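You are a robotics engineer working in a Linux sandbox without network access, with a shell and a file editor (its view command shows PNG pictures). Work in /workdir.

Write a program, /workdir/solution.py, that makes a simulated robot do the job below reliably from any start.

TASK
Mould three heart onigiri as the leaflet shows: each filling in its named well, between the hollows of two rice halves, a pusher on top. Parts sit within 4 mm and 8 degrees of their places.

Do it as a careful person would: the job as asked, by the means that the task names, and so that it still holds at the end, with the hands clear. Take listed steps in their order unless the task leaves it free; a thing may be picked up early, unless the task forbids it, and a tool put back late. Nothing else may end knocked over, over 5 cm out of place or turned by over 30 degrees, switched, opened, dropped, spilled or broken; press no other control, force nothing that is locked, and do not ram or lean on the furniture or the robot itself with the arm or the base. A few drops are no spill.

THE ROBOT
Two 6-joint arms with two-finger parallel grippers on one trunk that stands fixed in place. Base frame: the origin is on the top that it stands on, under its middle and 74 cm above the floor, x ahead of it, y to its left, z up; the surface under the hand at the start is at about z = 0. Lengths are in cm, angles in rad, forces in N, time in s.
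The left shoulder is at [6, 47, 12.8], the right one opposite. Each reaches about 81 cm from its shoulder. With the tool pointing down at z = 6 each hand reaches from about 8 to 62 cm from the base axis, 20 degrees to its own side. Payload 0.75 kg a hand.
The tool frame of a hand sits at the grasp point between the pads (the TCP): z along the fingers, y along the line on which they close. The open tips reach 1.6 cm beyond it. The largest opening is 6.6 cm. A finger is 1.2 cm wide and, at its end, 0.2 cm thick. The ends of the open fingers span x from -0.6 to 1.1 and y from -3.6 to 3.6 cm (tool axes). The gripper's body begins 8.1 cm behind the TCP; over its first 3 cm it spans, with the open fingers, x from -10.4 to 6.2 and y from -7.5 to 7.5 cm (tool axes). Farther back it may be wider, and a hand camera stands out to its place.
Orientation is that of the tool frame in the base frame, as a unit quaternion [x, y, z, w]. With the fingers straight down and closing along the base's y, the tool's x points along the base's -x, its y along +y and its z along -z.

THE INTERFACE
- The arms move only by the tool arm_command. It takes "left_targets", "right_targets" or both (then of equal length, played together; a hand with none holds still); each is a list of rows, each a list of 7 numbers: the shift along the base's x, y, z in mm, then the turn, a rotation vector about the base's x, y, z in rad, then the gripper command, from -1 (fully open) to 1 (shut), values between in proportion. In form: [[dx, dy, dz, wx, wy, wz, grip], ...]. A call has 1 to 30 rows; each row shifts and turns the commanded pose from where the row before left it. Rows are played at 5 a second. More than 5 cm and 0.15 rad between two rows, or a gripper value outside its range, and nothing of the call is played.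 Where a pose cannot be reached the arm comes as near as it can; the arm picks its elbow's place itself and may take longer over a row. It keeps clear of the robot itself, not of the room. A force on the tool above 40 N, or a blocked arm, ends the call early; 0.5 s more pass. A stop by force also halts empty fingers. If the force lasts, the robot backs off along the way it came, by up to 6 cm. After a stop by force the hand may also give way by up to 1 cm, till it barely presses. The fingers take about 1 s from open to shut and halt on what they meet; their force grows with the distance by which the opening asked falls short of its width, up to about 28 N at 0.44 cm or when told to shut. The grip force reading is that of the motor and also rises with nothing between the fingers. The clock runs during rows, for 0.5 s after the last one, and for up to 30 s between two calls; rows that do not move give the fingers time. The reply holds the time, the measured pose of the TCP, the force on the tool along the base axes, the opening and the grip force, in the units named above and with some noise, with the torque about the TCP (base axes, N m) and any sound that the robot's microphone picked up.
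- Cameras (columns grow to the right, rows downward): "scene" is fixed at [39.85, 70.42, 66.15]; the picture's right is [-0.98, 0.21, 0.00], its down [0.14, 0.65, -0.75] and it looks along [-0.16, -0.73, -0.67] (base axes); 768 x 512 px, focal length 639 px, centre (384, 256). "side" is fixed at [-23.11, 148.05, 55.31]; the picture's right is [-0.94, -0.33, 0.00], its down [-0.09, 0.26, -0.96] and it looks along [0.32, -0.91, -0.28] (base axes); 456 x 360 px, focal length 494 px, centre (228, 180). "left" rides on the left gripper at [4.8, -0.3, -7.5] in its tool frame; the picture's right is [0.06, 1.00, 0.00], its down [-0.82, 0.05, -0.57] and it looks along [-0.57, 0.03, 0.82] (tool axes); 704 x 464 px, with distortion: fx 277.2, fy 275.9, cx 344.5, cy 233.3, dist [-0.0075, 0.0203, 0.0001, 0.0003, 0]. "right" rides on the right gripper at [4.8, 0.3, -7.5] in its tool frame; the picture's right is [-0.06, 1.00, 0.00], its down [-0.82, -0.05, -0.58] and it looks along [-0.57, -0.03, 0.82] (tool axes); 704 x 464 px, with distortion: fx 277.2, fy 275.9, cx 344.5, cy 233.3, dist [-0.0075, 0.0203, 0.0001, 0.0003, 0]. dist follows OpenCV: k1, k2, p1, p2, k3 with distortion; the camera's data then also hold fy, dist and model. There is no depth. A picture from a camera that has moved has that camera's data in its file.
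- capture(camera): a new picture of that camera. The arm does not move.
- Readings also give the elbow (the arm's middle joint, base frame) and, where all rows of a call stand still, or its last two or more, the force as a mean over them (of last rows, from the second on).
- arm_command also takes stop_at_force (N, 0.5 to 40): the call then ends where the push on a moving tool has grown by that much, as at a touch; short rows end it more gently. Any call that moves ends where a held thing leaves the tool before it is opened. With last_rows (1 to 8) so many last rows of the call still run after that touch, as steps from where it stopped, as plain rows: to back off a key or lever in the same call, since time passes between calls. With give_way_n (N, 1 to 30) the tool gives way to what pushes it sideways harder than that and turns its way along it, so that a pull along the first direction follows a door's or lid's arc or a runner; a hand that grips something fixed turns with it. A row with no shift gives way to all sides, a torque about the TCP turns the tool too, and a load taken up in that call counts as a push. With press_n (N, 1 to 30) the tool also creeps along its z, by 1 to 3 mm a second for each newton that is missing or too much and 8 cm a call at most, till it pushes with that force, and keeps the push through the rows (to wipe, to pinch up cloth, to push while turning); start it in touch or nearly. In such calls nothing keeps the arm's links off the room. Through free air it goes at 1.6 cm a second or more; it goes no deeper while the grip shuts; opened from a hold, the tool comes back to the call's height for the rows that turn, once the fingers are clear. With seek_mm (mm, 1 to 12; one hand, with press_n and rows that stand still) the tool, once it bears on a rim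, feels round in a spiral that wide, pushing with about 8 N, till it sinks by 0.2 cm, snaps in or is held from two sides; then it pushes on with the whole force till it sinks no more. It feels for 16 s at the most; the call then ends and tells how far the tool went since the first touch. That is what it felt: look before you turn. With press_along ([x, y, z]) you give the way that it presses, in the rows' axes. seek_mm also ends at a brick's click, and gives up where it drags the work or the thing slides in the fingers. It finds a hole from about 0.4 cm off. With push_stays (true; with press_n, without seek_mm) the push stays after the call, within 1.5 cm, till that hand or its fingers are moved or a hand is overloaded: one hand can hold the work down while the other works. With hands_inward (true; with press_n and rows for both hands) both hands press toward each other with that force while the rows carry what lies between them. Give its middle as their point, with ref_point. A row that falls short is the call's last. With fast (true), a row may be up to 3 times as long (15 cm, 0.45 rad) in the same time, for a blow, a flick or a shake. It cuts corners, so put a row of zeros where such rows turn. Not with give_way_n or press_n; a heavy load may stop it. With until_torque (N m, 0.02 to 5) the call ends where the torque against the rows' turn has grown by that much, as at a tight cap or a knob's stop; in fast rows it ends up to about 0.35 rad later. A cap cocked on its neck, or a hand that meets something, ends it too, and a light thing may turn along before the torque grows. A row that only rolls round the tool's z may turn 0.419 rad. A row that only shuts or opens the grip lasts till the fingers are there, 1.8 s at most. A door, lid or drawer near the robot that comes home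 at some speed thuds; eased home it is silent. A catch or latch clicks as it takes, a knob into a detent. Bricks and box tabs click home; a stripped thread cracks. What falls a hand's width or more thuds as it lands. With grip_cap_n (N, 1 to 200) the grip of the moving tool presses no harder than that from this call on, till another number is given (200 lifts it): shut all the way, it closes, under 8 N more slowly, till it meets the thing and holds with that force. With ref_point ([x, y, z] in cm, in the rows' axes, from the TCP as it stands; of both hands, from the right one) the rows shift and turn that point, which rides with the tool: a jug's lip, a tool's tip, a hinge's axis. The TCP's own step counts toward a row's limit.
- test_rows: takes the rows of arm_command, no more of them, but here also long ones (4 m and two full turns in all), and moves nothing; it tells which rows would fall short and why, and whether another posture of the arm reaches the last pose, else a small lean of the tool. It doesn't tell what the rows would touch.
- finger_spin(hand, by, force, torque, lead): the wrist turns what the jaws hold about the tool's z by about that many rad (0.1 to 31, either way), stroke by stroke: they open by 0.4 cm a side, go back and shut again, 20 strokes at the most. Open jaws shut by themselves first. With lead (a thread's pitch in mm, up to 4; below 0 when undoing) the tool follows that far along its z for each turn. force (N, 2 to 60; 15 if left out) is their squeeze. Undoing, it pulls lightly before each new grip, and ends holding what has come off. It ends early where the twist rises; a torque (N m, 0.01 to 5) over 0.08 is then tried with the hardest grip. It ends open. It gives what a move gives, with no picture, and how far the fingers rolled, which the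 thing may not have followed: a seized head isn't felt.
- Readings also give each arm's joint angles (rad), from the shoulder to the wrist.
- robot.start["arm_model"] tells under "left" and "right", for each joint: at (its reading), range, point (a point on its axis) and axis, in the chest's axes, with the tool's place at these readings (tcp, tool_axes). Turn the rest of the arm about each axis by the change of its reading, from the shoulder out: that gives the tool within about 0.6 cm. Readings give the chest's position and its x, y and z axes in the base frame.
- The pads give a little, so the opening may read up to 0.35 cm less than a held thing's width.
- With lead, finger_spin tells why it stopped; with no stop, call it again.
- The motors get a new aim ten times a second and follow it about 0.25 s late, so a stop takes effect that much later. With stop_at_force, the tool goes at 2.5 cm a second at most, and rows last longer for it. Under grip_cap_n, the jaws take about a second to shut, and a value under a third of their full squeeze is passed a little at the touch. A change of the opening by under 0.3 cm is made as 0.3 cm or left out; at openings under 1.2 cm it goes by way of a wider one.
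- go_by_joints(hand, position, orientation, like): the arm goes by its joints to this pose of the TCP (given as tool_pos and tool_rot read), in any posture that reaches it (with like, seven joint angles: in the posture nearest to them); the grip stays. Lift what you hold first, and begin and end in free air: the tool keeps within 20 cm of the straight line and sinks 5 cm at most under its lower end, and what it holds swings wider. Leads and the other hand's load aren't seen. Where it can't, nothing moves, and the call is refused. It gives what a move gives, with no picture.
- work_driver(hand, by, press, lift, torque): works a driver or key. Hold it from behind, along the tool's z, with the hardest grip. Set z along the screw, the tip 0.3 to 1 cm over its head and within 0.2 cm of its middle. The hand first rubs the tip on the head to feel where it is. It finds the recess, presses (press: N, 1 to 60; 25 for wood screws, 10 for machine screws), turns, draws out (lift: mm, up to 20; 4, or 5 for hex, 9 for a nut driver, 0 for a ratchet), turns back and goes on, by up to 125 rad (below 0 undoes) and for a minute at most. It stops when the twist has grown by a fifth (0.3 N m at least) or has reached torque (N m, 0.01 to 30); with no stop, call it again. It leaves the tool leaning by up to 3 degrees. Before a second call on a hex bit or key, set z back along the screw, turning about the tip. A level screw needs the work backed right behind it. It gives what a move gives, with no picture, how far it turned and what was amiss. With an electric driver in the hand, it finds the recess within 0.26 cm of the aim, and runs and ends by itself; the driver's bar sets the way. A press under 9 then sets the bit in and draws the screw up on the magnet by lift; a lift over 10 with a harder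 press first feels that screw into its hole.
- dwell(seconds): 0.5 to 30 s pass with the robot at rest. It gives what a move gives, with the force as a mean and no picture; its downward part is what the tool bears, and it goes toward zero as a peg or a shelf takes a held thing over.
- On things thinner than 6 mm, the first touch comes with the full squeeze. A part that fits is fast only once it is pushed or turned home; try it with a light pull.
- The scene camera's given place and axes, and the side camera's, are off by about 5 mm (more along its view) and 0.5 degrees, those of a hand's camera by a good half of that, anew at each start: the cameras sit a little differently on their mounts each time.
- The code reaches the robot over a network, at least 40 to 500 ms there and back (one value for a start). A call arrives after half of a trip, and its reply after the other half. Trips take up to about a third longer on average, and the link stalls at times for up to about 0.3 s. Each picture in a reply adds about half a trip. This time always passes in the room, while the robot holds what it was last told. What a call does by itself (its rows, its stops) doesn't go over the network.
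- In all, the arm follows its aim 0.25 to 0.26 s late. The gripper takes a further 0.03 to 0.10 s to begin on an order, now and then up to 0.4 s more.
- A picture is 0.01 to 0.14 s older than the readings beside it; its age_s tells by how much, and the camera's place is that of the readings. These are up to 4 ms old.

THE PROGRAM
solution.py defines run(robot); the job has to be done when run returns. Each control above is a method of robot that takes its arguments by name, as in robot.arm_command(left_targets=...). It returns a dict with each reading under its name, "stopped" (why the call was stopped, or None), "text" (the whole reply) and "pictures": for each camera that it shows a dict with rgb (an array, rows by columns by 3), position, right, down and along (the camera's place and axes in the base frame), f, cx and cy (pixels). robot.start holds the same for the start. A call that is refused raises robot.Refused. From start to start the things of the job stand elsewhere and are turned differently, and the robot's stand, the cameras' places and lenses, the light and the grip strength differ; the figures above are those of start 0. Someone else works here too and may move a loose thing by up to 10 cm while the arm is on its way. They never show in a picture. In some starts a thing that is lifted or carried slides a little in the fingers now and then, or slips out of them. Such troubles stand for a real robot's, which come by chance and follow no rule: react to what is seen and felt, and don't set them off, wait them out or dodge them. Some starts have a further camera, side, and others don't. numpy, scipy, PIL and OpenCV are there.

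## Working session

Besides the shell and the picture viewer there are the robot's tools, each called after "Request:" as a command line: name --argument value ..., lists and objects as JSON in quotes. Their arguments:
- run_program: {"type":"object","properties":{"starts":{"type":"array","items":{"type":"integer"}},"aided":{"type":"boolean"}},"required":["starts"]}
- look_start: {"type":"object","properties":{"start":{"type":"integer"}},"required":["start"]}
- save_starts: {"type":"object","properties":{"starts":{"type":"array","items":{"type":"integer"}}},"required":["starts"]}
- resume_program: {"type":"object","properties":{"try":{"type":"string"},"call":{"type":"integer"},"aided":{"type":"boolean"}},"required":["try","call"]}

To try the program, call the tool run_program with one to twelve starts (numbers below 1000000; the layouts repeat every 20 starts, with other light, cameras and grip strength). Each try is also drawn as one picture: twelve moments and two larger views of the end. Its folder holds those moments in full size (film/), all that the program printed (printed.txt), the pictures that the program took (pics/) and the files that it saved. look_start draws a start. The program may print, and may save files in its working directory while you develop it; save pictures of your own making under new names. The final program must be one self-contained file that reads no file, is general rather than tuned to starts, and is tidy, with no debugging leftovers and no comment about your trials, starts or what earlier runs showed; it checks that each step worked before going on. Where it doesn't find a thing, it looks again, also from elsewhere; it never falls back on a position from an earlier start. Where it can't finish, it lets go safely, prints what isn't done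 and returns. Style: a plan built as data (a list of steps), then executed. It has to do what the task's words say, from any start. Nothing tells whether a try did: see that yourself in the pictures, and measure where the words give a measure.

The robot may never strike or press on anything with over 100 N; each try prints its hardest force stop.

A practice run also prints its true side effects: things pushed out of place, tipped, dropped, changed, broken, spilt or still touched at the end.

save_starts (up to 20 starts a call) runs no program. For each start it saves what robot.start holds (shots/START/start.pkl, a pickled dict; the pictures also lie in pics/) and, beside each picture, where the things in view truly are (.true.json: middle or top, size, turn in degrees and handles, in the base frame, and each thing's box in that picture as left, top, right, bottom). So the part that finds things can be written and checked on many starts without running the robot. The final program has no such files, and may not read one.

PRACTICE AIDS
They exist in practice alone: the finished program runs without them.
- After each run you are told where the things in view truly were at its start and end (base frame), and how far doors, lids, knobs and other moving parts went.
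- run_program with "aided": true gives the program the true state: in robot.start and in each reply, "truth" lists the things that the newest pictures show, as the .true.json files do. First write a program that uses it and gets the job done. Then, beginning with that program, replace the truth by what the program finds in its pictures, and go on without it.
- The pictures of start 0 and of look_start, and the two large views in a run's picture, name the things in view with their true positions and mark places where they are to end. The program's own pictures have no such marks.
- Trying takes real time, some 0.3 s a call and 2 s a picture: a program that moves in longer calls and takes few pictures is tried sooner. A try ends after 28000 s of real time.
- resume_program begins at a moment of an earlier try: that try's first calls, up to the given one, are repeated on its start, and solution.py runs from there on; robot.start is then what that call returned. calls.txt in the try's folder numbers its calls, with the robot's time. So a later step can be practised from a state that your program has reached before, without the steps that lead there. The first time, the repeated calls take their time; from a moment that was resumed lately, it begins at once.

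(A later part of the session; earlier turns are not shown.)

```bash
cd /workdir; sed -n 420,960p solution.py
```

```text
        for k, thing in enumerate(things):
            outline = self.outline(thing, solids)
            share = np.eye(len(things))[k] / max(sum(len(points) for _, points, _ in outline), 12)
            for contour, points, normals in outline:
                slopes = self.slopes(points, normals)
                noise = np.hypot(1, contour.roughness * length(slopes).mean())
                miss, found = self.edges(contour.cue, points, normals, max(reach, 2.5 * noise))
                points, slopes = points[found], slopes[found] / noise
                row = np.zeros((len(points), width))
                row[:, :6] = -np.c_[slopes, np.cross(points - self.tool[:3, 3], slopes)]
                row[:, 6 * k + 6:6 * k + 12] = np.c_[slopes, np.cross(points - thing.at, slopes)]
                rows.append(row)
                misses.append(miss[found] / noise)
                shares.append(np.tile(share, (len(points), 1)))
        return np.vstack(rows), np.concatenate(misses), np.vstack(shares)

    def fit(self, things, expected, covariance, others):
        """Fits the hand and the things to the edges, given where they are expected and how surely.

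        Returns what the picture adds to that prior, as the two terms of a Kalman update.
        """
        priors = [self.tool] + expected
        for reach in (8, 6, 4, 3, 2.5):
            rows, misses, shares = self.measure(things, others, reach)
            poses = [self.tool] + [thing.pose for thing in things]
            step = np.concatenate([gap(pose, prior) for pose, prior in zip(poses, priors)])
            misses = misses + rows @ step
            for scale in (reach, reach / 2, reach / 3, reach / 3):
                weighted = rows.T / (1 + ((misses - rows @ step) / scale) ** 2) / 2
                gain = np.linalg.solve(np.eye(len(step)) + weighted @ rows @ covariance, weighted)
                step = covariance @ gain @ misses
            self.tool, *poses = map(moved, priors, step.reshape(-1, 6))
            supports = (abs(misses - rows @ step) < 1.8) @ shares
            for thing, pose, support in zip(things, poses, supports):
                thing.pose, thing.support = pose, support
        return gain @ misses, gain @ rows

    def best_spin(self, thing):
        """By how much to turn a roundish thing so that its slight bulges suit the picture."""
        def misfit(spin):
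            turned = Thing(thing.name, thing.shape, thing.pose @ upright(0, 0, 0, spin))
            rows, misses, _ = self.measure([turned], [], 7)
            rows = np.c_[rows[:, 6:8], np.ones(len(rows))]
            misses = misses - rows @ np.linalg.lstsq(rows, misses, rcond=None)[0]
            return (np.minimum(abs(misses), 2).sum() + 2) / (len(misses) + 1)

        return min(deg(np.arange(-180, 180, 10)), key=misfit)

    def spots(self, shape, others):
        """Places on the table where something of that shape's colour and size stands out."""
        y = self.camera[1, 3]
        plane = lattice((*WORK_SPAN, 161), (y - 30, y + 30, 241), (1.5, 1.5, 1))
        plane, free = plane.reshape(241, 161, 3), self.clear.copy()
        for _, _, pixels, _ in self.solids(others):
            cv2.fillConvexPoly(free, cv2.convexHull(np.int32(pixels)), 0)
        pixels = self.pixels(plane)
        seen = np.float32(sample(free, pixels) > 2)
        values = sample(self.cues[shape.contours[0].cue], pixels) * seen
        size, reach = min(shape.radius, 8) / 0.25, int((1.2 * shape.radius + 0.9) / 0.25)
        values, weights = (cv2.GaussianBlur(image, (0, 0), 0.3 * size) for image in (values, seen))
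        values = np.where(seen, values / (weights + 1e-4), -9).astype(np.float32)
        ring = cv2.circle(np.zeros((2 * reach + 1,) * 2, np.uint8), (reach, reach), reach, 1)
        contrast = values - cv2.dilate(values, ring)
        chosen = (contrast > 0.08) & (contrast == cv2.dilate(contrast, np.ones((reach, reach))))
        return plane[chosen][np.argsort(-contrast[chosen])][:10]

    def mean(self, cue, thing, points):
        """The cue's mean over points given in the thing's frame."""
        return sample(self.cues[cue], self.pixels(apply(thing.pose, points))).mean()

    def trace(self, thing):
        """The very outline that this picture shows of a thing, as points and picture normals."""
        points, normals = [np.zeros((0, 3))], [np.zeros((0, 2))]
        for contour, near, outward in self.outline(thing, [], margin=6):
            slopes = self.slopes(near, outward)
            reach = 3 + 2 * contour.roughness * length(slopes).mean()
            miss, found = self.edges(contour.cue, near, outward, reach)
            points.append((near + slopes * (miss / length(slopes) ** 2)[:, None])[found])
            normals.append(outward[found])
        return np.vstack(points), np.vstack(normals)

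    def through(self, opening):
        """The same picture, with all but what shows through an opening masked."""
        view, inside = copy(self), np.zeros(self.clear.shape, np.uint8)
        cv2.fillPoly(inside, [np.int32(self.pixels(opening))], 1)
        view.clear = np.minimum(self.clear, cv2.distanceTransform(inside, cv2.DIST_L2, 3))
        view.fields = {}
        return view


# ---------------------------------------------------------------- kinematics

JOINTS = [0, 1, 3, 4, 5, 6]  # the joints that move, of the seven that are read


class Chain:
    """The six joints of one arm: base, shoulder, elbow, forearm roll, wrist bend, hand roll."""

    def __init__(self, model, chest):
        self.home = np.array(model["at"])[JOINTS]
        self.limits = np.array(model["range"])[JOINTS].T
        self.points = apply(chest, np.array(model["point"])[JOINTS])
        self.axes = unit(np.array(model["axis"])[JOINTS]) @ chest[:3, :3].T
        axes = Rotation.from_matrix(np.array(model["tool_axes"]).T).as_matrix()
        self.tool = chest @ frame(model["tcp"], axes)
        self.shoulder, self.elbow, self.wrist = self.points[[1, 2, 4]]
        self.wrist_in_tool = apply(inverse(self.tool), self.wrist)

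    def links(self, posture):
        pose, poses = np.eye(4), []
        for axis, point, angle in zip(self.axes, self.points, posture - self.home):
            spin = turn(axis * angle)
            pose = pose @ frame(point - spin @ point, spin)
            poses.append(pose)
        return poses

    def pose(self, posture):
        return self.links(posture)[-1] @ self.tool

    def jacobian(self, posture):
        links = self.links(posture)
        axes = np.array([link[:3, :3] @ axis for link, axis in zip(links, self.axes)])
        points = np.array([apply(link, point) for link, point in zip(links, self.points)])
        return np.c_[np.cross(axes, (links[-1] @ self.tool)[:3, 3] - points), axes].T

    def stretch(self, pose):
        """The wrist's distance from the shoulder with the tool at this pose."""
        return length(apply(pose, self.wrist_in_tool) - self.shoulder)

    def solve(self, pose):
        """The posture for a tool pose, with the elbow up and the wrist bent down."""
        base, shoulder, elbow, roll, bend, hand = self.axes
        upper, fore = self.shoulder - self.elbow, self.wrist - self.elbow
        reach, wanted = self.wrist - self.shoulder, apply(pose, self.wrist_in_tool) - self.shoulder
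        cosine = ((upper @ upper + fore @ fore - wanted @ wanted)
                  / (2 * length(upper) * length(fore)))
        inner = angle_about(elbow, upper, fore)
        steps = [angle_about(base, reach, wanted), 0, np.arccos(np.clip(cosine, -1, 1))]
        steps[2] = np.sign(inner) * steps[2] - inner
        steps[1] = angle_about(shoulder, turn(elbow * steps[2]) @ fore - upper,
                               turn(-base * steps[0]) @ wanted)
        arm = turn(base * steps[0]) @ turn(shoulder * steps[1]) @ turn(elbow * steps[2])
        rest = arm.T @ pose[:3, :3] @ self.tool[:3, :3].T
        steps.append(angle_about(roll, hand, rest @ hand))
        rest = turn(-roll * steps[3]) @ rest
        steps.append(angle_about(bend, hand, rest @ hand))
        steps.append(angle_about(hand, bend, turn(-bend * steps[4]) @ rest @ bend))
        return wrapped(self.home + steps)

    def slack(self, posture):
        """How far the nearest joint is from the end of its range."""
        return min((posture - self.limits[0]).min(), (self.limits[1] - posture).min())


# ---------------------------------------------------------------- the hand, its grips and its room

HAND_BODY = np.vstack([lattice((-10.4, 6.2, 8), (-3, 3, 3), (-12, -8.1, 2)),
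                       lattice((-4, 3, 3), (-7.5, 7.5, 7), (-11, -8.1, 2)),
                       lattice((-2.5, 2, 2), (-6, 6, 5), (-6, -4, 2)),
                       lattice((-3.5, 3.5, 2), (-3.5, 3.5, 2), (-23, -14, 3))])
TIP, PAD = np.array([-0.22, 0, 1.8]), np.array([0.2, 0, 1.55])
WIDE_OPEN = 6.6
STRETCH = 58.5  # the farthest that the wrist is sent from the shoulder
# The hand's body stays out of the zone of the leaning leaflet and away from the camera's pole.
LEAFLET_FOOT, LEAFLET_LEAN, LEAFLET_SPAN = 50.0, 0.56, (-29, 25)
POLE = np.array([0, 2])


def fingers(opening):
    """Points along the outer edges of both fingers, in the tool frame."""
    up = np.linspace(0, 3.6, 25)
    return np.vstack([np.c_[x, sign * (opening / 2 + 0.17 + 0.47 * up), TIP[2] - up]
                      for sign in (-1, 1) for x in (-0.22 - 0.38 * up, 0.83 + 0.19 * up)])


def pointing(heading, tilt):
    """Tool axes with the camera towards the heading and the tips leaning that way."""
    return turn(Z * heading) @ turn(-Y * tilt) @ np.diag([1.0, -1.0, -1.0])


def heading_of(pose):
    return np.arctan2(-pose[0, 1], pose[1, 1]) + np.pi


def distance_to(things, points):
    """How near any of the points comes to any of the things."""
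    nearest = np.inf
    for thing in things:
        local = apply(inverse(thing.pose), points)
        if thing.shape is MOULD:
            aside = length(np.maximum(abs(local - WELLS["salmon"])[:, :2] - (10.7, 3.1), 0))
        else:
            aside = np.maximum(length(local[:, :2]) - 1.2 * thing.shape.radius, 0)
        above = np.maximum(local[:, 2] - thing.shape.height, 0)
        nearest = min(nearest, np.hypot(aside, above).min())
    return nearest


def room_around(pose, things):
    """The free space round the hand's body: to the trays, leaflet, camera pole and things."""
    points = apply(pose, HAND_BODY)
    x, y, z = points.T
    leaflet = np.maximum((LEAFLET_FOOT + LEAFLET_LEAN * z - x) / np.hypot(1, LEAFLET_LEAN),
                         np.maximum(LEAFLET_SPAN[0] - y, y - LEAFLET_SPAN[1]) + 1.5)
    return min(z.min() - TRAY_RIM, leaflet.min(), length(points[:, :2] - POLE).min() - 7,
               distance_to(things, points))


# A pinch is a way to take a part. `tips` is the height of the fingertips over the part's foot,
# `opening` the gap to approach with, and `release` by how much the fingers open to let go.
Pinch = namedtuple("Pinch", "centre heading width cost")
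Handling = namedtuple("Handling", "pinches tips opening force release")


def heart_pinches():
    """Between a flank and the far lobe, or, less firmly, between the point and the notch."""
    normal = arc(FLANK, FLANK, 1)[0]
    half = LOBE[0] * normal[0]
    centre = LOBE * [-1, 1, 1] + half * normal
    flanks = [Pinch(centre * [sign, 1, 1], sign * FLANK + side, 2 * (half + LOBE_RADIUS), 0)
              for sign in (1, -1) for side in (np.pi / 2, -np.pi / 2)]
    return flanks + [Pinch(np.zeros(3), heading, 4.7, 2) for heading in (0, np.pi)]


def round_pinches(width):
    return [Pinch(np.zeros(3), deg(heading), width, 0) for heading in range(0, 360, 15)]


HANDLING = {"rice": Handling(heart_pinches(), 0.72, WIDE_OPEN, 4, 0.7),
            "filling": Handling(round_pinches(1.7), 0.6, 3.6, 3, 0.45),
            "pusher": Handling(round_pinches(2.35), 1.9, 4.6, 10, 0.7)}


def grip_pose(pinch, tilt, tips):
    """The tool's pose in the frame of the part that it pinches with its tips at that height."""
    axes = pointing(pinch.heading, tilt)
    x, y, _ = pinch.centre - axes @ PAD
    return frame((x, y, tips - axes[2] @ TIP), axes)


def release_height(grip, opening, seat):
    """How low a held part gets over its seat in a well before the fingers near the mould."""
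    points = apply(grip, fingers(opening))
    wall, outward = heart(MOUTH - 0.12)
    nearest = length(points[:, None, :2] - wall[:, :2]).argmin(1)
    inside = ((wall[nearest] - points) * outward[nearest]).sum(1) > 0
    floor = np.where(inside, WELL_FLOOR + RICE_HEIGHT, RIM)
    return max(seat + 0.1, (floor + 0.2 - points[:, 2]).max())


# ---------------------------------------------------------------- one arm

class Trouble(Exception):
    """A move or a check did not go as it should."""


class OutOfReach(Trouble):
    """No grip brings a part from where it lies to where it is wanted."""


# For each joint: how it rests off its aim, and how much that varies.
SAG = np.array([0, 0.021, 0.011, 0, 0, 0])
PLAY = np.array([0.005, 0.039, 0.016, 0.004, 0.006, 0.006])
SCATTER = np.array([0.0017, 0.003, 0.003, 0.003, 0.003, 0.003])
JOINT_CHOICES = np.array(list(np.ndindex(2, 2, 2, 2, 2, 2)))
TOLERANCE = np.array([0.06, 0.06, 0.11, deg(1.2), deg(1.2), deg(1.0)])
# The spreads of the errors by which the tool lies off its reading.
JOINT_ERRORS = deg([0.7, 0.7, 0.5, 2.2, 2.0, 3.0])
BASE_ERRORS = np.r_[0.5, 0.3, 0.2, deg([0.5, 0.4, 0.2])]
HAND_ERRORS = np.r_[0.1, 0.1, 0.2, deg([0.3, 0.3, 0.3])]
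PASSING_ERRORS = np.r_[0.06, 0.06, 0.05, deg([0.25, 0.25, 0.2])]


def glide(start, goal, spin=0.0):
    """Poses from start to goal that turn about the vertical by spin on the way."""
    step = gap(frame(goal[:3, 3], turn(-Z * spin) @ goal[:3, :3]), start)
    count = int(max(length(step[:3]) / 3.5, (length(step[3:]) + abs(spin)) / 0.125)) + 1
    return [moved(moved(start, step * k / count), np.r_[0, 0, 0, Z * spin * k / count])
            for k in range(1, count + 1)]


class Lag:
    """A Kalman filter on each joint's sag and play, by which it comes to rest off its aim."""

    def __init__(self):
        self.terms = np.c_[SAG, PLAY / 2]
        self.variance = np.array([np.diag([0.01, 0.001 + 0.07 * play]) ** 2 for play in PLAY])

    def expected(self, way):
        return self.terms[:, 0] - way * self.terms[:, 1]

    def learn(self, lag, way, driven, travel):
        self.variance[:, 0, 0] += (0.02 * travel) ** 2 + 0.0012 ** 2
        slope = np.c_[np.ones(6), -way] * driven[:, None]
        spread = np.einsum("jab,jb->ja", self.variance, slope)
        gain = spread / ((slope * spread).sum(1) + SCATTER ** 2)[:, None]
        self.terms += gain * (lag - self.expected(way))[:, None]
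        self.variance -= gain[:, :, None] * spread[:, None]


class Error:
    """Six numbers by which an arm differs from its model."""

    def __init__(self, belief, spread):
        self.value = np.zeros(6)
        belief.loosen(self, spread)

    def shift(self, step):
        self.value = self.value + step


class Arm:
    """Steers one arm joint by joint, so that each joint's sag and play can be made up for.

    `posture` is what the motors read and `aim` what they were last told. The tool truly lies
    elsewhere, by errors in the joints, the base and the hand, and one that passes with the
    posture; the pictures tell them.
    """

    def __init__(self, robot, side, belief):
        self.robot, self.side, self.belief = robot, side, belief
        start = robot.start
        axes = Rotation.from_matrix(np.array(start["chest axes"]).T).as_matrix()
        self.chain = Chain(start["arm_model"][side], frame(start["chest position"], axes))
        self.posture, self.aim = self.chain.home, self.chain.home - SAG
        self.lag, self.way, self.last_seen = Lag(), np.zeros(6), self.posture
        self.joints, self.base, self.hand, self.passing = (
            Error(belief, spread)
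            for spread in (JOINT_ERRORS, BASE_ERRORS, HAND_ERRORS, PASSING_ERRORS))
        self.nominal_mount = inverse(self.chain.tool) @ camera_pose(start["pictures"][side])
        self.mount, self.mount_support = self.nominal_mount, 0.0
        self.grip, self.opening = -1.0, start[side + "_grip_width"]
        self.outward = np.sign(self.chain.shoulder[1])

    def ends(self):
        """What the errors add before and after the chain of joints."""
        foot = frame(self.chain.points[0])
        return (moved(foot, self.base.value) @ inverse(foot),
                moved(frame(), self.hand.value + self.passing.value))

    def tool_at(self, posture):
        base, hand = self.ends()
        return base @ self.chain.pose(posture + self.joints.value) @ hand

    @property
    def tool(self):
        return self.tool_at(self.posture)

    def error_slopes(self):
        """How the tool moves with each of the errors."""
        tool, base = self.tool, np.eye(6)
        base[:3, 3:] = np.cross(np.eye(3), tool[:3, 3] - self.chain.points[0]).T
        hand = np.kron(np.eye(2), tool[:3, :3])
        return {self.joints: self.chain.jacobian(self.posture + self.joints.value),
                self.base: base, self.hand: hand, self.passing: hand}

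    def chain_end(self, pose):
        base, hand = self.ends()
        return inverse(base) @ pose @ inverse(hand)

    def posture_for(self, pose):
        return self.chain.solve(self.chain_end(pose)) - self.joints.value

    def within_reach(self, pose):
        """The pose, drawn level towards the shoulder as far as the arm's reach needs."""
        wrist = apply(self.chain_end(pose), self.chain.wrist_in_tool) - self.chain.shoulder
        excess = length(wrist[:2]) - np.sqrt(max(STRETCH ** 2 - wrist[2] ** 2, 0))
        return frame(-unit(wrist * [1, 1, 0]) * max(excess, 0)) @ pose

    def strain(self, pose, things, spare=0.06):
        """0 for an easy pose, rising as reach, joint range or room run out, infinite beyond."""
        posture = self.posture_for(pose)
        reserves = np.array([(STRETCH + 0.4 - self.chain.stretch(self.chain_end(pose))) / 5.5,
                             (self.chain.slack(posture) - spare) / (0.38 - spare),
                             (posture[4] - 0.25) / 0.35, (room_around(pose, things) - 1) / 2])
        return np.inf if reserves.min() < 0 else 4 * np.sum(np.maximum(1 - reserves, 0) ** 2)

    def read(self, reply):
        """Takes the readings; the tool's place is read more finely than the joints are."""
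        posture = np.array(reply[self.side + "_joint angles"])[JOINTS]
        miss = reply[self.side + "_tool_pos"] - self.chain.pose(posture)[:3, 3]
        self.posture = posture + np.linalg.pinv(self.chain.jacobian(posture)[:3]) @ miss
        self.opening = reply[self.side + "_grip_width"]

    def send(self, aims, **options):
        """Plays the postures as rows."""
        path = [self.aim]
        for aim in aims:
            size = gap(self.chain.pose(aim), self.chain.pose(path[-1]))
            count = int(max(length(size[:3]) / 4.7, length(size[3:]) / 0.143)) + 1
            path += list(np.linspace(path[-1], aim, count + 1)[1:])
        while len(path) > 1:
            poses = [self.chain.pose(aim) for aim in path[:31]]
            options[self.side + "_targets"] = [
                [*(gap(b, a) * [10, 10, 10, 1, 1, 1]).tolist(), self.grip]
                for a, b in zip(poses, poses[1:])]
            reply = self.robot.arm_command(**options)
            path = path[len(poses) - 1:]
            self.aim = path[0]
            self.read(reply)
            if reply["stopped"]:
                self.aim, self.lag, self.way = self.posture, Lag(), np.zeros(6)
                raise Trouble(f"the {self.side} arm stopped: {reply['stopped']}")

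    def follow(self, postures):
        """Moves through the postures, each joint led by its sag and half its play."""
        before, reached, aims = self.posture, self.posture, [self.aim]
        for posture in postures:
            moving = abs(posture - reached) > 0.0007
            self.way = np.where(moving, np.sign(posture - reached), self.way)
            reached = np.where(moving, posture, reached)
            aims.append(np.where(moving, posture - self.lag.expected(self.way), aims[-1]))
        self.send(aims[1:] + aims[-1:])
        travel = length(self.posture - before)
        self.lag.learn(self.posture - self.aim, self.way, reached != before, travel)

    def step_to(self, goal):
        """The joints' step to a pose; those joints rest that would scatter more than they mend."""
        posture = self.posture_for(goal)
        whole = posture - self.posture
        if self.chain.slack(posture) < 0.02 or abs(whole).max() > 1:
            raise Trouble(f"the {self.side} arm is at the end of its range")
        jacobian = self.chain.jacobian(posture) / TOLERANCE[:, None]
        solvers = np.linalg.pinv(jacobian * JOINT_CHOICES[:, None])
        steps = JOINT_CHOICES * (solvers @ jacobian @ whole)
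        scatter = JOINT_CHOICES * (SCATTER + 0.07 * PLAY * (steps * self.way < 0))
        misses = (length((steps - whole) @ jacobian.T) ** 2
                  + 0.4 * (length(scatter * length(jacobian.T)) ** 2 + JOINT_CHOICES.any(1)))
        return steps[misses.argmin()]

    def is_at(self, goal, leeway=1.0):
        """Whether the tool is within so many tolerances of a pose, or as near as it will get."""
        near = abs(gap(goal, self.tool)) < leeway * TOLERANCE
        return near.all() or not self.step_to(goal).any()

    def settle(self, goal, tries=1):
        """Brings the tool to a pose nearby."""
        for _ in range(tries):
            if self.is_at(goal):
                return
            count = int(length(gap(goal, self.tool)[:3]) / 1.2) + 1
            self.follow(self.posture + np.linspace(0, self.step_to(goal), count + 1)[1:])

    def swung(self, pose, height):
        """The pose raised by the shoulder alone, from where the tool comes down most truly."""
        posture = self.posture_for(pose) + self.joints.value
        slope = self.chain.jacobian(posture)[:, 1]
        return moved(pose, slope * height / slope[2])

    def routes(self, goal, height):
        """Ways up to that height, across and down, which turn the hand at different places."""
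        start = self.tool
        up, over = (raised(pose, max(height - pose[2, 3], 0)) for pose in (start, goal))
        by_joints = ((self.posture_for(over) - self.posture) * self.chain.axes[:, 2])[[0, 5]].sum()
        spin = by_joints + wrapped(heading_of(goal) - heading_of(start) - by_joints)
        hub = np.array([30, 24 * self.outward, max(up[2, 3], over[2, 3])])
        for place in (None, up[:3, 3], over[:3, 3], hub):
            first, last = (pose if place is None else frame(place, pose[:3, :3])
                           for pose in (up, over))
            route = (glide(start, up) + glide(up, first) + glide(first, last, spin)
                     + glide(last, over) + glide(over, goal))
            yield [self.within_reach(pose) for pose in route]

    def postures_along(self, route):
        """The postures for a route; where the hand cannot roll far enough, it waits at its stop."""
        postures = np.array([self.posture] + [self.posture_for(pose) for pose in route])
        postures[:-1, 5] = np.unwrap(postures[:-1, 5])
        postures[:, 5] = np.clip(postures[:, 5], *self.chain.limits[:, 5] + (0.03, -0.03))
        return postures

    def travel(self, goal, height, things):
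        """Goes to a far pose by the easiest route; what the hand holds stays level."""
        best, least, start = None, np.inf, self.tool
        for route in self.routes(goal, height):
            postures = self.postures_along(route)
            if len(route) / 30 < least and abs(np.diff(postures, axis=0)).max() < 0.6:
                poses = [self.tool_at(posture) for posture in postures]
                away = [pose for pose in poses if length(gap(pose, start)[:2]) > 2
                        or length(gap(pose, start)[3:]) > 0.1] or poses[-1:]
                cost = len(route) / 30 + max(self.strain(pose, things, 0) for pose in away)
                if cost < least:
                    best, least = postures, cost
        if best is None:
            raise Trouble(f"the {self.side} arm has no free way")
        self.follow(best[1:][np.r_[abs(np.diff(best[:-1], axis=0)).max(1) > 1e-4, True]])

    def set_opening(self, opening):
        grip = float(np.clip(1 - 2 * opening / WIDE_OPEN, -1, 1))
        if grip != self.grip:
            self.grip = grip
            self.send([self.aim] * 2)

    def squeeze(self, force):
        self.grip = 1.0
        self.send([self.aim] * 4, grip_cap_n=force)

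    def view_of(self, picture):
        """The picture as a view; the open fingers in it tell how the camera sits on the hand."""
        kept = np.exp(-0.05 - 2 * length(self.posture - self.last_seen))
        self.belief.loosen(self.passing, PASSING_ERRORS * np.sqrt(1 - kept ** 2), kept)
        self.passing.value, self.last_seen = kept * self.passing.value, self.posture
        if self.grip == -1 and self.mount_support < 0.9 and self.tool[2, 3] > 15:
            view = View(picture, self.tool, self.nominal_mount, self.opening)
            support = view.find_mount()
            if support > self.mount_support + 0.05:
                self.mount, self.mount_support = view.mount, support
        return View(picture, self.tool, self.mount, self.opening)

    def look(self):
        return self.view_of(self.robot.capture(camera=self.side)["pictures"][self.side])


# ---------------------------------------------------------------- what is known, and how surely

# How far off a thing may seem in one picture, since its outline is modelled only roughly.
MISFIT = np.r_[0.03, 0.03, 0.05, deg([0.2, 0.2, 0.3])]


class Belief:
    """One Kalman filter on the arms' errors and the things' poses, six numbers for each."""

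    def __init__(self):
        self.entries, self.covariance = [], np.zeros((0, 0))

    def rows(self, entry):
        first = 6 * self.entries.index(entry)
        return slice(first, first + 6)

    def loosen(self, entry, spread, kept=1.0):
        """Makes an entry less sure by that spread, and keeps that share of its former doubt."""
        if entry not in self.entries:
            self.entries.append(entry)
            self.covariance = np.pad(self.covariance, (0, 6))
        rows = self.rows(entry)
        self.covariance[rows] *= kept
        self.covariance[:, rows] *= kept
        self.covariance[rows, rows] += np.diag(spread) ** 2

    def forget(self, entry):
        keep = np.delete(np.arange(len(self.covariance)), self.rows(entry))
        self.covariance = self.covariance[np.ix_(keep, keep)]
```

```bash
cd /workdir; sed -n 960,1482p solution.py
```

```text
        self.covariance = self.covariance[np.ix_(keep, keep)]
        self.entries.remove(entry)

    def slopes(self, arm, things):
        """How the poses of the tool and of the things follow from the entries."""
        slopes = np.zeros((1 + len(things), 6, len(self.covariance)))
        for error, block in arm.error_slopes().items():
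            slopes[0, :, self.rows(error)] = block
        for k, thing in enumerate(things, start=1):
            slopes[k, :, self.rows(thing)] = np.eye(6)
        return slopes

    def doubt(self, arm, thing):
        """The spread of a thing's place and of its turn, as seen from the hand."""
        hand, own = self.slopes(arm, [thing])
        relative = own - hand
        relative[:3] -= np.cross(hand[3:].T, thing.at - arm.tool[:3, 3]).T
        spread = np.sqrt(np.diag(relative @ self.covariance @ relative.T))
        return length(spread[:3]), spread[5]

    def learn(self, arm, view, things, others, needed):
        """Learns from the things that a picture shows as expected, and returns them."""
        starts = {thing: copy(thing) for thing in things}
        for thing, start in starts.items():
            place, yaw = self.doubt(arm, thing)
            if place > 0.01 * length(thing.at - view.camera[:3, 3]):
                view.search(start, [other for other in things + others if other is not thing],
                            min(2.5 * place, 3), min(2.5 * yaw, 0.3))
        while things:
            view.tool, fitted = arm.tool, [copy(starts[thing]) for thing in things]
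            slopes = np.vstack(self.slopes(arm, things))
            shared = self.covariance @ slopes.T
            misfit = np.diag(np.r_[np.zeros(6), np.tile(MISFIT, len(things))]) ** 2
            pull, stiffness = view.fit(fitted, [thing.pose for thing in things],
                                       slopes @ shared + misfit, others)
            for thing, result in zip(things, fitted):
                thing.support = result.support
            worst = min(things, key=lambda thing: thing.support)
            if worst.support >= needed:
                for entry, step in zip(self.entries, (shared @ pull).reshape(-1, 6)):
                    entry.shift(step)
                self.covariance -= shared @ stiffness @ shared.T
                self.covariance = (self.covariance + self.covariance.T) / 2
                break
            things = [thing for thing in things if thing is not worst]
        view.tool = arm.tool
        return things


# ---------------------------------------------------------------- the job

Step = namedtuple("Step", "part well side seat")
Grasp = namedtuple("Grasp", "part pose width heading")

UPPER_SEAT = WELL_FLOOR + RICE_HEIGHT
PLAN = ([Step("lower half", well, "left", WELL_FLOOR) for well in WELLS]
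        + [Step(well, well, "right", UPPER_SEAT - HOLLOW_DEPTH) for well in WELLS]
        + [Step("upper half", well, "left", UPPER_SEAT) for well in WELLS]
        + [Step("pusher", well, "right", UPPER_SEAT + RICE_HEIGHT) for well in WELLS])

SOUGHT = {"left": [RICE], "right": [PUSHER, *FILLINGS.values()]}
# Where a hand looks from; y counts towards its own side.
STATIONS = [(32, 4), (34, 20), (34, 36), (24, 28), (42, 28), (34, 48), (24, 10), (42, 10), (32, -6)]
# Spreads of a thing's pose, as shift and rotation vector.
NEWLY_FOUND = np.array([1.5, 1.5, 0.1, 0, 0, 0.2])
NUDGED = np.array([0.15, 0.15, 0, 0, 0, 0.04])
ASTRAY = np.array([0, 0, 0.25, 0, 0, 0])
SEATING = np.array([0.2, 0.2, 0.3, 0.08, 0.08, 0.05])
SLIDES = lattice((-0.9, 0.9, 61), (0, 0, 1), (-0.6, 0.9, 51))  # of a part along the pads
TILTS = deg(np.arange(5, 41, 5))
SEEN = 0.43  # the support at which a known thing counts as still there
SIGHT_RANGE, ATTEMPTS = 45, 7
SEATED, ASKEW, ABSENT = "seated", "askew", "absent"


def name_of(view, thing):
    """Tells the halves apart by the shade of the hollow, and the fillings by their colour."""
    if thing.shape is RICE:
        hollow = view.mean("pale", thing, circle(0.7)[0] + Z * RICE_HEIGHT)
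        around = view.mean("pale", thing, 0.72 * heart()[0] + Z * RICE_HEIGHT)
        return "lower half" if hollow < 0.91 * around else "upper half"
    if thing.shape.kind == "filling":
        return max(FILLINGS, key=lambda name: view.mean(name, thing, circle(0.4)[0] + Z))
    return thing.shape.kind


def rice_seating(view, well, seat):
    """Judges a half by how pale its top should look, and by whether the well's wall is bare."""
    def paleness(points):
        pixels = view.pixels(apply(well, points))
        return sample(view.cues["white"], pixels)[sample(view.clear, pixels) > 1]

    top = np.vstack([share * heart()[0] for share in (0.6, 0.7, 0.8)]) + Z * (seat + 1.5)
    wall = heart(MOUTH - 0.1, Z * RIM)[0]
    behind = view.pixels(apply(well, heart(0.3, Z * (seat + 1.4))[0]))
    wall = paleness(wall[depth_inside(behind, view.pixels(apply(well, wall))) < 0])
    lip = paleness(heart(MOUTH, Z * RIM)[0])
    view = view.through(apply(well, heart(MOUTH - 0.1, Z * RIM)[0]))
    top = paleness(top)
    if min(len(top), len(lip)) < 20:
        raise Trouble("the well is not in view")
    pink, level = np.percentile(lip, 25), np.median(top)
    if np.sum(wall - pink > 0.3) > 5:
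        return ASKEW
    if level - pink < (0.08 if seat == WELL_FLOOR else 0.3):
        return ABSENT
    return SEATED if np.mean(abs(top - level) < 0.22) > 0.65 else ASKEW


def hollow_in(view, well):
    """Where in its well, which leaves it some play, a lower half has come to lie."""
    half = Thing("lower half", RICE_IN_WELL, raised(well, WELL_FLOOR))
    view = view.through(apply(well, heart(MOUTH, Z * RIM)[0]))
    view.fit([half], [half.pose], np.diag(np.r_[np.zeros(6), NUDGED]) ** 2, [])
    return np.clip(apply(inverse(well), half.at) * [1, 1, 0], -0.2, 0.2)


def filling_seating(view, well, seat, name):
    """Judges a filling by where its colour stands out from the rice."""
    part = Thing(name, FILLINGS[name], raised(well, seat))
    view = view.through(apply(well, heart(MOUTH, Z * RIM)[0]))
    view.search(part, [], 2, 0)
    view.fit([part], [part.pose], np.diag(np.r_[np.zeros(6), SEATING]) ** 2, [])
    own, around = (sample(view.rgb, view.pixels(apply(part.pose, ring))).mean(0)
                   for ring in (circle(0.4)[0] + Z * 1.3, circle(1.25)[0] + Z * 0.8))
    if (own - around) @ HUES[name] < 0.17 * around.mean():
        return ABSENT
    return SEATED if length((part.at - well[:3, 3])[:2]) < 0.7 else ASKEW


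def pusher_seating(view, well, seat):
    """Judges a pusher by its outline; the like outline of bare rice lies much deeper."""
    part = Thing("pusher", PUSHER, raised(well, seat))
    view.fit([part], [part.pose], np.diag(np.r_[np.zeros(6), SEATING]) ** 2, [])
    miss = gap(part.pose, raised(well, seat))
    if miss[2] < -0.6:
        return ABSENT
    level = max(length(miss[:2]), miss[2]) < 0.4 and length(miss[3:]) < deg(8)
    return SEATED if level and part.support > 0.7 else ASKEW


class Hold:
    """A part between the fingers: how it lies in the tool frame, and where it can be set down."""

    def __init__(self, arm, view, part):
        self.arm, self.part, self.width, self.rest = arm, part, arm.opening, part.pose
        points, self.normals = view.trace(part)
        self.points = apply(inverse(view.tool), points)
        self.pose = self.gripped = inverse(view.tool) @ part.pose

    def tool_for(self, pose):
        return pose @ inverse(self.pose)

    def spin_for(self, heading):
        """The part's turn at which the hand has that heading."""
        return heading - heading_of(inverse(self.pose))

    def check(self, view):
        """Makes sure that the part is still held, and follows it where it has slid."""
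        if abs(self.arm.opening - self.width) > 0.5:
            raise Trouble(f"the {self.part} has slipped out")
        slides = SLIDES @ view.tool[:3, :3].T
        scores = view.sharpness(apply(view.tool, self.points), self.normals, slides)
        costs = (0.04 * (length(slides) > 0.01) + 0.4 * length(slides[:, :2])
                 + np.maximum(0.3 * slides[:, 2], -0.05 * slides[:, 2]))
        self.pose = frame(SLIDES[np.argmax(scores - costs)]) @ self.gripped
        self.part.pose = view.tool @ self.pose


class Job:
    """Carries out a plan with one arm at a time, and keeps track of the things on the table."""

    def __init__(self, robot, plan):
        self.robot, self.steps, self.belief = robot, list(plan), Belief()
        self.arms = {side: Arm(robot, side, self.belief) for side in SOUGHT}
        self.working = self.arms["right"]
        self.faults = (Trouble, robot.Refused, ValueError, cv2.error)
        self.mould, self.loose, self.seated, self.hold = None, [], [], None
        self.hollows, self.troubled = {}, False

    def obstacles(self, *but):
        things = list(self.loose)
        if self.mould:
            things += [self.mould] + [Thing(part.name, part.shape, self.mould.pose @ part.pose)
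                                      for part in self.seated]
        return [thing for thing in things if thing not in but]

    def forget(self, thing):
        self.belief.forget(thing)
        if thing is self.mould:
            self.mould = None
        else:
            self.loose.remove(thing)

    def learn(self, arm, view):
        """Learns from the known things that should be in view; returns those that are missing."""
        held = [self.hold.part] if self.hold else []
        solids, expected = view.solids(self.obstacles() + held), []
        for thing in self.obstacles():
            sought = thing.shape in SOUGHT[arm.side] or thing.name == self.steps[0].part
            if thing is self.mould or thing in self.loose and sought:
                view.outline(thing, solids)
                near = length(thing.at - view.camera[:3, 3]) < SIGHT_RANGE
                if near and thing.shown > (0.12 if thing is self.mould else 0.3):
                    expected.append(thing)
        found = self.belief.learn(arm, view, expected, self.obstacles(*expected) + held, SEEN)
        return [thing for thing in expected if thing not in found]

    def sight(self, arm, wanted):
        """Takes a picture to correct what is known, and makes sure that a thing is still there."""
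        view = arm.look()
        if self.hold:
            self.hold.check(view)
        if wanted in self.learn(arm, view):
            self.forget(wanted)
            raise Trouble(f"the {wanted} is not where it was")
        return view

    def discover(self, arm, view, shape):
        """Adds the things of that shape which the picture shows and which are not yet known."""
        floor, radius, needed = (0, 6, 0.5) if shape is MOULD else (TRAY_FLOOR, shape.radius, 0.88)
        for x, y, _ in view.spots(shape, self.obstacles()):
            thing = Thing(shape.kind, shape, upright(x, y, floor, 0))
            view.search(thing, self.obstacles(), radius, np.pi)
            view.outline(thing, view.solids(self.obstacles()))
            thing.name = name_of(view, thing)
            if (thing.shown < needed or length(thing.at - view.camera[:3, 3]) > SIGHT_RANGE
                    or FILLINGS.get(thing.name, shape) is not shape):
                continue
            spread = NEWLY_FOUND + ASTRAY * self.troubled
            self.belief.loosen(thing, spread * [1, 1, floor > 0, 1, 1, 1])
            if not self.belief.learn(arm, view, [thing], self.obstacles(), needed):
                self.belief.forget(thing)
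            elif shape is MOULD:
                self.mould = thing
                return
            else:
                thing.name = name_of(view, thing)
                self.loose.append(thing)

    def take_stock(self, arm, view):
        """Forgets the things that are gone from their places, and looks for new ones."""
        for thing in self.learn(arm, view):
            if thing.shown > 0.6:
                self.forget(thing)
        if not self.mould:
            self.discover(arm, view, MOULD)
        for shape in SOUGHT[arm.side] if self.mould else ():
            self.discover(arm, view, shape)

    def travel(self, arm, goal, *but):
        top = max([RIM] + [part.at[2] + part.shape.height for part in self.seated])
        below = -(arm.tool[2, :3] @ self.hold.pose[:3, 3]) if self.hold else TIP[2]
        arm.travel(goal, top + below + 2, self.obstacles(*but))

    def overlook(self, arm, x, y, z):
        """Brings the hand's camera straight over a place."""
        axes = pointing(-arm.outward * np.pi / 2, deg(30))
        self.travel(arm, arm.within_reach(frame((x, y, z), axes)))

    def lacks(self, step):
        """Whether fewer parts of the step's sort are known than the steps to come will use."""
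        return (sum(thing.name == step.part for thing in self.loose)
                < sum(later.part == step.part for later in self.steps))

    def survey(self, arm, step):
        """Looks over the table from one station after the other, until nothing is lacking."""
        for count, (x, y) in enumerate(STATIONS, start=1):
            self.overlook(arm, x, y * arm.outward, 24)
            self.take_stock(arm, arm.look())
            if count > 1 and self.mould and not self.lacks(step):
                break
        if not self.mould:
            raise Trouble("the mould is not to be found")

    def well(self, step, height=0.0, spin=0.0):
        """The step's place in the mould; for a filling, that is over the lower half's hollow."""
        x, y, _ = WELLS[step.well] + self.hollows.get(step.part, 0)
        return self.mould.pose @ upright(x, y, height, spin)

    def picking_cost(self, arm, part, pose):
        """How hard it is to take a part with this grip, and the hand's roll there."""
        others, tool = self.obstacles(part), part.pose @ pose
        beside = distance_to(others, apply(tool, fingers(HANDLING[part.shape.kind].opening)))
        return arm.strain(tool, others) + 10 * max(0.8 - beside, 0), arm.posture_for(tool)[5]

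    def placing_cost(self, arm, step, place, pose, opening):
        """How hard it is to put a part in its place with this grip, and the hand's roll there."""
        release = release_height(pose, opening, step.seat)
        tools = [raised(place, height) @ pose for height in (release, RIM + 1.5)]
        strain = max(arm.strain(tool, self.obstacles()) for tool in tools)
        return strain + 4 * (release - step.seat), arm.posture_for(tools[0])[5]

    def choose(self, arm, step, place, tried):
        """The easiest part and grip, to pick and to place; a grip that failed twice is disliked."""
        best, least = None, np.inf
        parts = [thing for thing in self.loose if thing.name == step.part]
        if not parts:
            raise Trouble(f"no {step.part} is to be found")
        pinches, tips, _, _, release = HANDLING[parts[0].shape.kind]
        same = np.eye(len(pinches), dtype=bool) | (step.part in FILLINGS)
        uses = np.array([sum(abs(wrapped(pinch.heading - grasp.heading)) < 0.5 for grasp in tried)
                         for pinch in pinches])
        dislike = 3 * np.maximum(uses - 1, 0) + [pinch.cost for pinch in pinches]
        for tilt in TILTS:
            poses = [grip_pose(pinch, tilt, tips) for pinch in pinches]
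            placing = np.array([self.placing_cost(arm, step, place, pose, pinch.width + release)
                                for pinch, pose in zip(pinches, poses)])
            placing[:, 0] += dislike + (tilt / 0.35) ** 2
            for part in parts if placing[:, 0].min() < least else ():
                picking = np.array([self.picking_cost(arm, part, pose) for pose in poses])
                rolls = abs(picking[:, 1:] - placing[:, 1])
                costs = np.where(same, picking[:, :1] + placing[:, 0] + rolls / 3, np.inf)
                i, k = np.unravel_index(costs.argmin(), costs.shape)
                if costs[i, k] < least:
                    best = Grasp(part, poses[i], pinches[i].width, pinches[k].heading)
                    least = costs[i, k]
        if best is None:
            raise OutOfReach(f"the {arm.side} hand has no grip that suits the {step.part}")
        return best

    def home_in(self, arm, goal, thing, leeway):
        """Moves and looks in turn until the tool is seen to be at a goal that follows a thing."""
        for _ in range(4):
            arm.settle(goal(), 3)
            self.sight(arm, thing)
            if arm.is_at(goal(), leeway):
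                return
        if not arm.is_at(goal(), 4):
            raise Trouble(f"the {arm.side} hand does not come to its place at the {thing}")

    def pick(self, arm, grasp):
        """Comes down on a part, looking on the way, pinches it and lifts it."""
        part, pose, handling = grasp.part, grasp.pose, HANDLING[grasp.part.shape.kind]

        def goal(up=0.0):
            return raised(part.pose @ pose, up)

        arm.set_opening(handling.opening)
        self.travel(arm, goal(8), part)
        self.sight(arm, part)
        arm.settle(goal(2.2))
        view = self.sight(arm, part)
        if part.name in FILLINGS:
            spin = upright(0, 0, 0, view.best_spin(part))
            part.pose, pose = part.pose @ spin, inverse(spin) @ pose
            self.belief.loosen(part, NUDGED)
            self.learn(arm, view)
        arm.settle(goal(1.2))
        self.home_in(arm, goal, part, 2)
        arm.squeeze(handling.force)
        if abs(arm.opening - grasp.width) > 0.5:
            raise Trouble(f"the fingers did not get the {part}")
        across = arm.tool[:3, 1] * [1, 1, 0]
        part.shift(np.r_[across * (across @ (arm.tool - goal())[:3, 3]), 0, 0, 0])
        self.belief.loosen(part, NUDGED)
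        self.hold = Hold(arm, self.sight(arm, part), part)
        self.forget(part)
        arm.settle(raised(arm.tool, 2.5))
        self.hold.check(arm.look())

    def place(self, arm, step, heading):
        """Lowers the held part into its well, looking on the way, and lets go of it."""
        hold, mould = self.hold, self.mould
        opening = hold.width + HANDLING[hold.part.shape.kind].release
        spin = hold.spin_for(heading) if step.part in FILLINGS else 0

        def goal(height):
            return hold.tool_for(self.well(step, height, spin))

        def release():
            well = mould.pose @ frame(WELLS[step.well])
            return release_height(inverse(well) @ goal(0), opening, step.seat)

        def approach(height):
            return arm.swung(goal(min(release() + 0.7, RIM)), height)

        over, ahead = goal(RIM + 5), arc(*[heading_of(goal(0))] * 2, 1)[0]
        vantages = {back: arm.within_reach(frame(-back * ahead) @ over) for back in (5, 2.5, 0)}
        back = min(vantages, key=lambda k: arm.strain(vantages[k], self.obstacles()) - 0.8 * k)
        self.travel(arm, vantages[back])
        self.belief.loosen(mould, NUDGED / 2)
        self.sight(arm, mould)
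        arm.settle(arm.swung(goal(RIM), 2))
        self.sight(arm, mould)
        arm.settle(approach(1.15))
        self.home_in(arm, lambda: approach(0.55), mould, 1.5)
        arm.settle(approach(-0.12))
        self.home_in(arm, lambda: goal(release()), mould, 1.2)
        arm.set_opening(opening)
        self.hold = None
        arm.settle(arm.within_reach(raised(arm.tool, RIM + 4 - release())))
        arm.set_opening(WIDE_OPEN)

    def seating(self, arm, step):
        """Looks whether the step's part is in its well as it should be."""
        view = self.sight(arm, self.mould)
        if step.part in FILLINGS:
            return filling_seating(view, self.well(step), step.seat, step.part)
        if step.part == "lower half":
            self.hollows[step.well] = hollow_in(view, self.well(step))
        judge = pusher_seating if step.part == "pusher" else rice_seating
        return judge(view, self.well(step), step.seat)

    def second_look(self, arm, step):
        """Judges the step's part again, from straight above its well."""
        if not self.mould:
            self.survey(arm, step)
        self.overlook(arm, *self.well(step)[:2, 3] + (0, 1.5 * arm.outward), 12.5)
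        return self.seating(arm, step)

    def set_down(self, arm):
        """Lowers the held part onto its resting place."""
        hold = self.hold
        if arm.tool[2, 3] < 12:
            arm.settle(arm.within_reach(raised(arm.tool, 3)))
        self.travel(arm, hold.tool_for(raised(hold.rest, 4)))
        view = arm.look()
        hold.check(view)
        self.learn(arm, view)
        for height in (1, 0.15):
            arm.settle(hold.tool_for(raised(hold.rest, height)), 2)
        hold.part.pose = hold.rest
        self.belief.loosen(hold.part, NEWLY_FOUND)
        self.loose.append(hold.part)

    def let_go(self, arm):
        """Leaves the hand empty, open and above everything."""
        try:
            if self.hold and abs(arm.opening - self.hold.width) < 0.5:
                self.set_down(arm)
        except self.faults as fault:
            print(fault)
        self.hold = None
        if arm.grip == 1 and arm.opening > 0.8:
            arm.set_opening(arm.opening + 0.45)
        arm.settle(arm.within_reach(raised(arm.tool, max(12 - arm.tool[2, 3], 0))))
        arm.set_opening(WIDE_OPEN)

    def withdraw(self, arm):
        """Parks the arm on its own side with an empty hand."""
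        for _ in range(2):
            try:
                self.let_go(arm)
                self.travel(arm, frame((25, 42 * arm.outward, 18), pointing(np.pi, 0)))
                return
            except self.faults as fault:
                print(fault)

    def turn_to(self, side):
        """Makes way for that side's arm, and returns it."""
        if side != self.working.side:
            self.withdraw(self.working)
            self.working = self.arms[side]
        return self.working

    def hand_over(self, arm, step):
        """Sets the step's part down beside the mould; returns the arm that is nearer its well."""
        spots = lattice((15, 45, 16), (-12, 12, 13), (0, 0, 1)) + Y * self.mould.at[1]
        free = [spot for spot in spots if distance_to(self.obstacles(), spot[None]) > 8]
        place = frame(min(free, key=lambda spot: length(spot - 24 * X)), self.mould.pose[:3, :3])
        grasp = self.choose(arm, step, place, [])
        self.pick(arm, grasp)
        self.hold.rest = place @ upright(0, 0, 0, self.hold.spin_for(grasp.heading))
        self.let_go(arm)
        return self.turn_to("left" if self.well(step)[1, 3] > 0 else "right")

    def prepare(self, step, tried, afresh):
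        """Finds the step's part; returns an arm and a grasp that bring it to the well."""
        arm = self.turn_to(step.side)
        if afresh or not self.mould or self.lacks(step):
            self.survey(arm, step)
        try:
            return arm, self.choose(arm, step, self.well(step), tried)
        except OutOfReach:
            arm = self.hand_over(arm, step)
            self.survey(arm, step)
            return arm, self.choose(arm, step, self.well(step), tried)

    def perform(self, step):
        """Carries out one step, starting anew after any trouble; returns how the part lies."""
        fetched, tried = False, []
        for attempt in range(ATTEMPTS):
            try:
                if attempt:
                    self.let_go(self.working)
                if fetched:
                    seating = self.second_look(self.working, step)
                    if seating != ABSENT:
                        return seating
                    fetched = False
                arm, grasp = self.prepare(step, tried, attempt > 0)
                tried.append(grasp)
                self.pick(arm, grasp)
                fetched = True
                self.place(arm, step, grasp.heading)
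                if self.seating(arm, step) == SEATED:
                    return SEATED
                print(f"the {step.part} in the {step.well} well needs a second look")
            except self.faults as fault:
                print(fault)
                self.troubled = True
        return ABSENT

    def carry_out(self):
        for arm in self.arms.values():
            arm.view_of(self.robot.start["pictures"][arm.side])
        while self.steps:
            step = self.steps[0]
            seating = self.perform(step)
            if seating != SEATED:
                print(f"the {step.part} in the {step.well} well is {seating}")
                break
            place = frame(WELLS[step.well] + Z * step.seat)
            self.seated.append(Thing(step.part, SHAPES[step.part], place))
            self.steps.pop(0)
        self.withdraw(self.working)
        for step in self.steps:
            print(f"not done: {step.part} into the {step.well} well")


def run(robot):
    Job(robot, PLAN).carry_out()
```

```bash
cd /workdir; ls runs/012_start4063 runs/012_start4063/pics | head -150; cat runs/012_start4063/printed.txt; cat dev.py | head -60
```

```text
runs/012_start4063:
calls.txt
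film
film.png
pics
printed.txt
solution.py

runs/012_start4063/pics:
000_left.json
000_left.png
000_right.json
000_right.png
000_scene.json
000_scene.png
000_side.json
000_side.png
004_left.json
004_left.png
007_left.json
007_left.png
011_left.json
011_left.png
013_left.json
013_left.png
017_left.json
017_left.png
019_left.json
019_left.png
022_left.json
022_left.png
024_left.json
024_left.png
027_left.json
027_left.png
032_left.json
032_left.png
038_left.json
038_left.png
043_left.json
043_left.png
047_left.json
047_left.png
049_left.json
049_left.png
055_left.json
055_left.png
058_left.json
058_left.png
060_left.json
060_left.png
062_left.json
062_left.png
065_left.json
065_left.png
068_left.json
068_left.png
073_left.json
073_left.png
077_left.json
077_left.png
080_left.json
080_left.png
082_left.json
082_left.png
088_left.json
088_left.png
090_left.json
090_left.png
093_left.json
093_left.png
095_left.json
095_left.png
097_left.json
097_left.png
101_left.json
101_left.png
103_left.json
103_left.png
108_left.json
108_left.png
113_right.json
113_right.png
115_right.json
115_right.png
121_right.json
121_right.png
123_right.json
123_right.png
126_right.json
126_right.png
129_right.json
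129_right.png
131_right.json
131_right.png
133_right.json
133_right.png
135_right.json
135_right.png
140_right.json
140_right.png
145_right.json
145_right.png
149_right.json
149_right.png
153_right.json
153_right.png
157_right.json
157_right.png
159_right.json
159_right.png
164_right.json
164_right.png
167_right.json
167_right.png
169_right.json
169_right.png
171_right.json
171_right.png
173_right.json
173_right.png
179_right.json
179_right.png
182_right.json
182_right.png
186_right.json
186_right.png
190_right.json
190_right.png
192_right.json
192_right.png
198_right.json
198_right.png
202_right.json
202_right.png
204_right.json
204_right.png
206_right.json
206_right.png
208_right.json
208_right.png
211_right.json
211_right.png
216_right.json
216_right.png
220_right.json
220_right.png
222_right.json
222_right.png
227_right.json
the left arm stopped: stopped in row 2 (left hand): the held thing left the tool; the commanded pose is now the measured one
import json,pickle,time
from core import *
import core
def tilt_of(pose): return np.arccos(np.clip(pose[2, 2], -1, 1))
def yaw_of(pose): return np.arctan2(pose[1, 0] - pose[0, 1], pose[0, 0] + pose[1, 1])
core.tilt_of=tilt_of; core.yaw_of=yaw_of
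np.set_printoptions(precision=2,suppress=True,linewidth=200)
def nominal(side):
    s=1 if side=='left' else -1
    return frame([4.78,-0.3*s,-7.48],Rotation.from_euler('xyz',[-35.1,0,90-3.42*s],degrees=True).as_matrix())
def loadpic(path):
    d=json.load(open(path+'.json')); d['rgb']=cv2.imread(path+'.png')[...,::-1].copy(); return d
def mkview(pic,side,mount=None,opening=6.6):
    return View(pic,camera_pose(pic)@inverse(nominal(side)),nominal(side) if mount is None else mount,opening)
def shape_of(n): return MOULD if 'mould' in n else None if 'tray' in n else RICE if 'rice' in n else PUSHER if 'pusher' in n else FILLINGS[n.split()[0]] if 'filling' in n else None
def true_things(truth):
    out=[]
    for t in truth:
        s=shape_of(t['name'])
        if s is None: continue
        T=Thing(t['name'],s,upright(*t['centre'][:2],t['foot_top_z'][0],deg(t['yaw']-(180 if t['tilt']>90 else 0)))); T.flip=t['tilt']>90; T.true=T.pose.copy(); out.append(T)
    return out
def truth(s): return json.load(open(f'/workdir/shots/{s%20}/pics/000_scene.true.json'))['things']
def draw(v,things,k=2,fingers=False,pic=None):
    im=cv2.resize(np.uint8(np.clip(v.rgb if pic is None else pic['rgb'],0,255)),None,fx=k,fy=k,interpolation=cv2.INTER_CUBIC); sol=v.solids(things)
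    for t in things:
        for cue,P,N in v.outline(t,sol):
            for u in v.pixels(P): cv2.circle(im,tuple(int(round(x)) for x in (u+.5)*k-.5),1,(0,255,0) if t.support>0.5 else (0,0,255),-1)
    if fingers:
        for sg in (-1,1): cv2.polylines(im,[np.int32(v.pixels(v.finger(FINGER_BODY,sg))*k)],True,(255,255,0))
    return im
def save(name,rgb): cv2.imwrite('/workdir/tmp/'+name+'.png',np.ascontiguousarray(rgb[...,::-1]))
def grid(ims,cols):
    ims=list(ims)+[np.zeros_like(ims[0])]*(-len(ims)%cols)
    return np.vstack([np.hstack(ims[i:i+cols]) for i in range(0,len(ims),cols)])
def startpkl(s): return pickle.load(open(f'/workdir/shots/{s%20}/start.pkl','rb'))
def chain_of(st,side):
    return Chain(st['arm_model'][side],frame(st['chest position'],Rotation.from_matrix(np.array(st['chest axes']).T).as_matrix()))
import glob,os
SHAPES={**core.SHAPES,"mould":MOULD}
def loadrun(name):
    L=pickle.load(open(f'/workdir/runs/{name}/log.pkl','rb')); caps=[e for e in L if e['call']=='capture']
    files=[f for f in sorted(glob.glob(f'/workdir/runs/{name}/pics/*.png')) if not os.path.basename(f).startswith('000')]
    for e,f in zip(caps,files): e['file']=f
    return L,caps
def picof(e):
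    p=dict(e['pic']); p['rgb']=cv2.imread(e['file'])[...,::-1].copy(); return p
def viewof(e): return View(picof(e),e['tool'],e['mount'],e['opening'])
def thingsof(e):
    out=[]
    for d in e['things']:
        if d['name']=='tray': continue
        t=Thing(d['name'],SHAPES[d['name']],d['pose'].copy()); t.support=d['support']; t.held=d['held']; out.append(t)
    return out
def label(im,s): cv2.putText(im,s,(4,16),0,.5,(255,255,0),1,cv2.LINE_AA); return im
def showcaps(name,idx,cols=2,k=1,out='v',crop=None):
    L,caps=loadrun(name); ims=[]
    for i in idx:
        e=caps[i]
        im=draw(viewof(e),thingsof(e),k,True,picof(e)) if 'things' in e else cv2.resize(picof(e)['rgb'],None,fx=k,fy=k)
```

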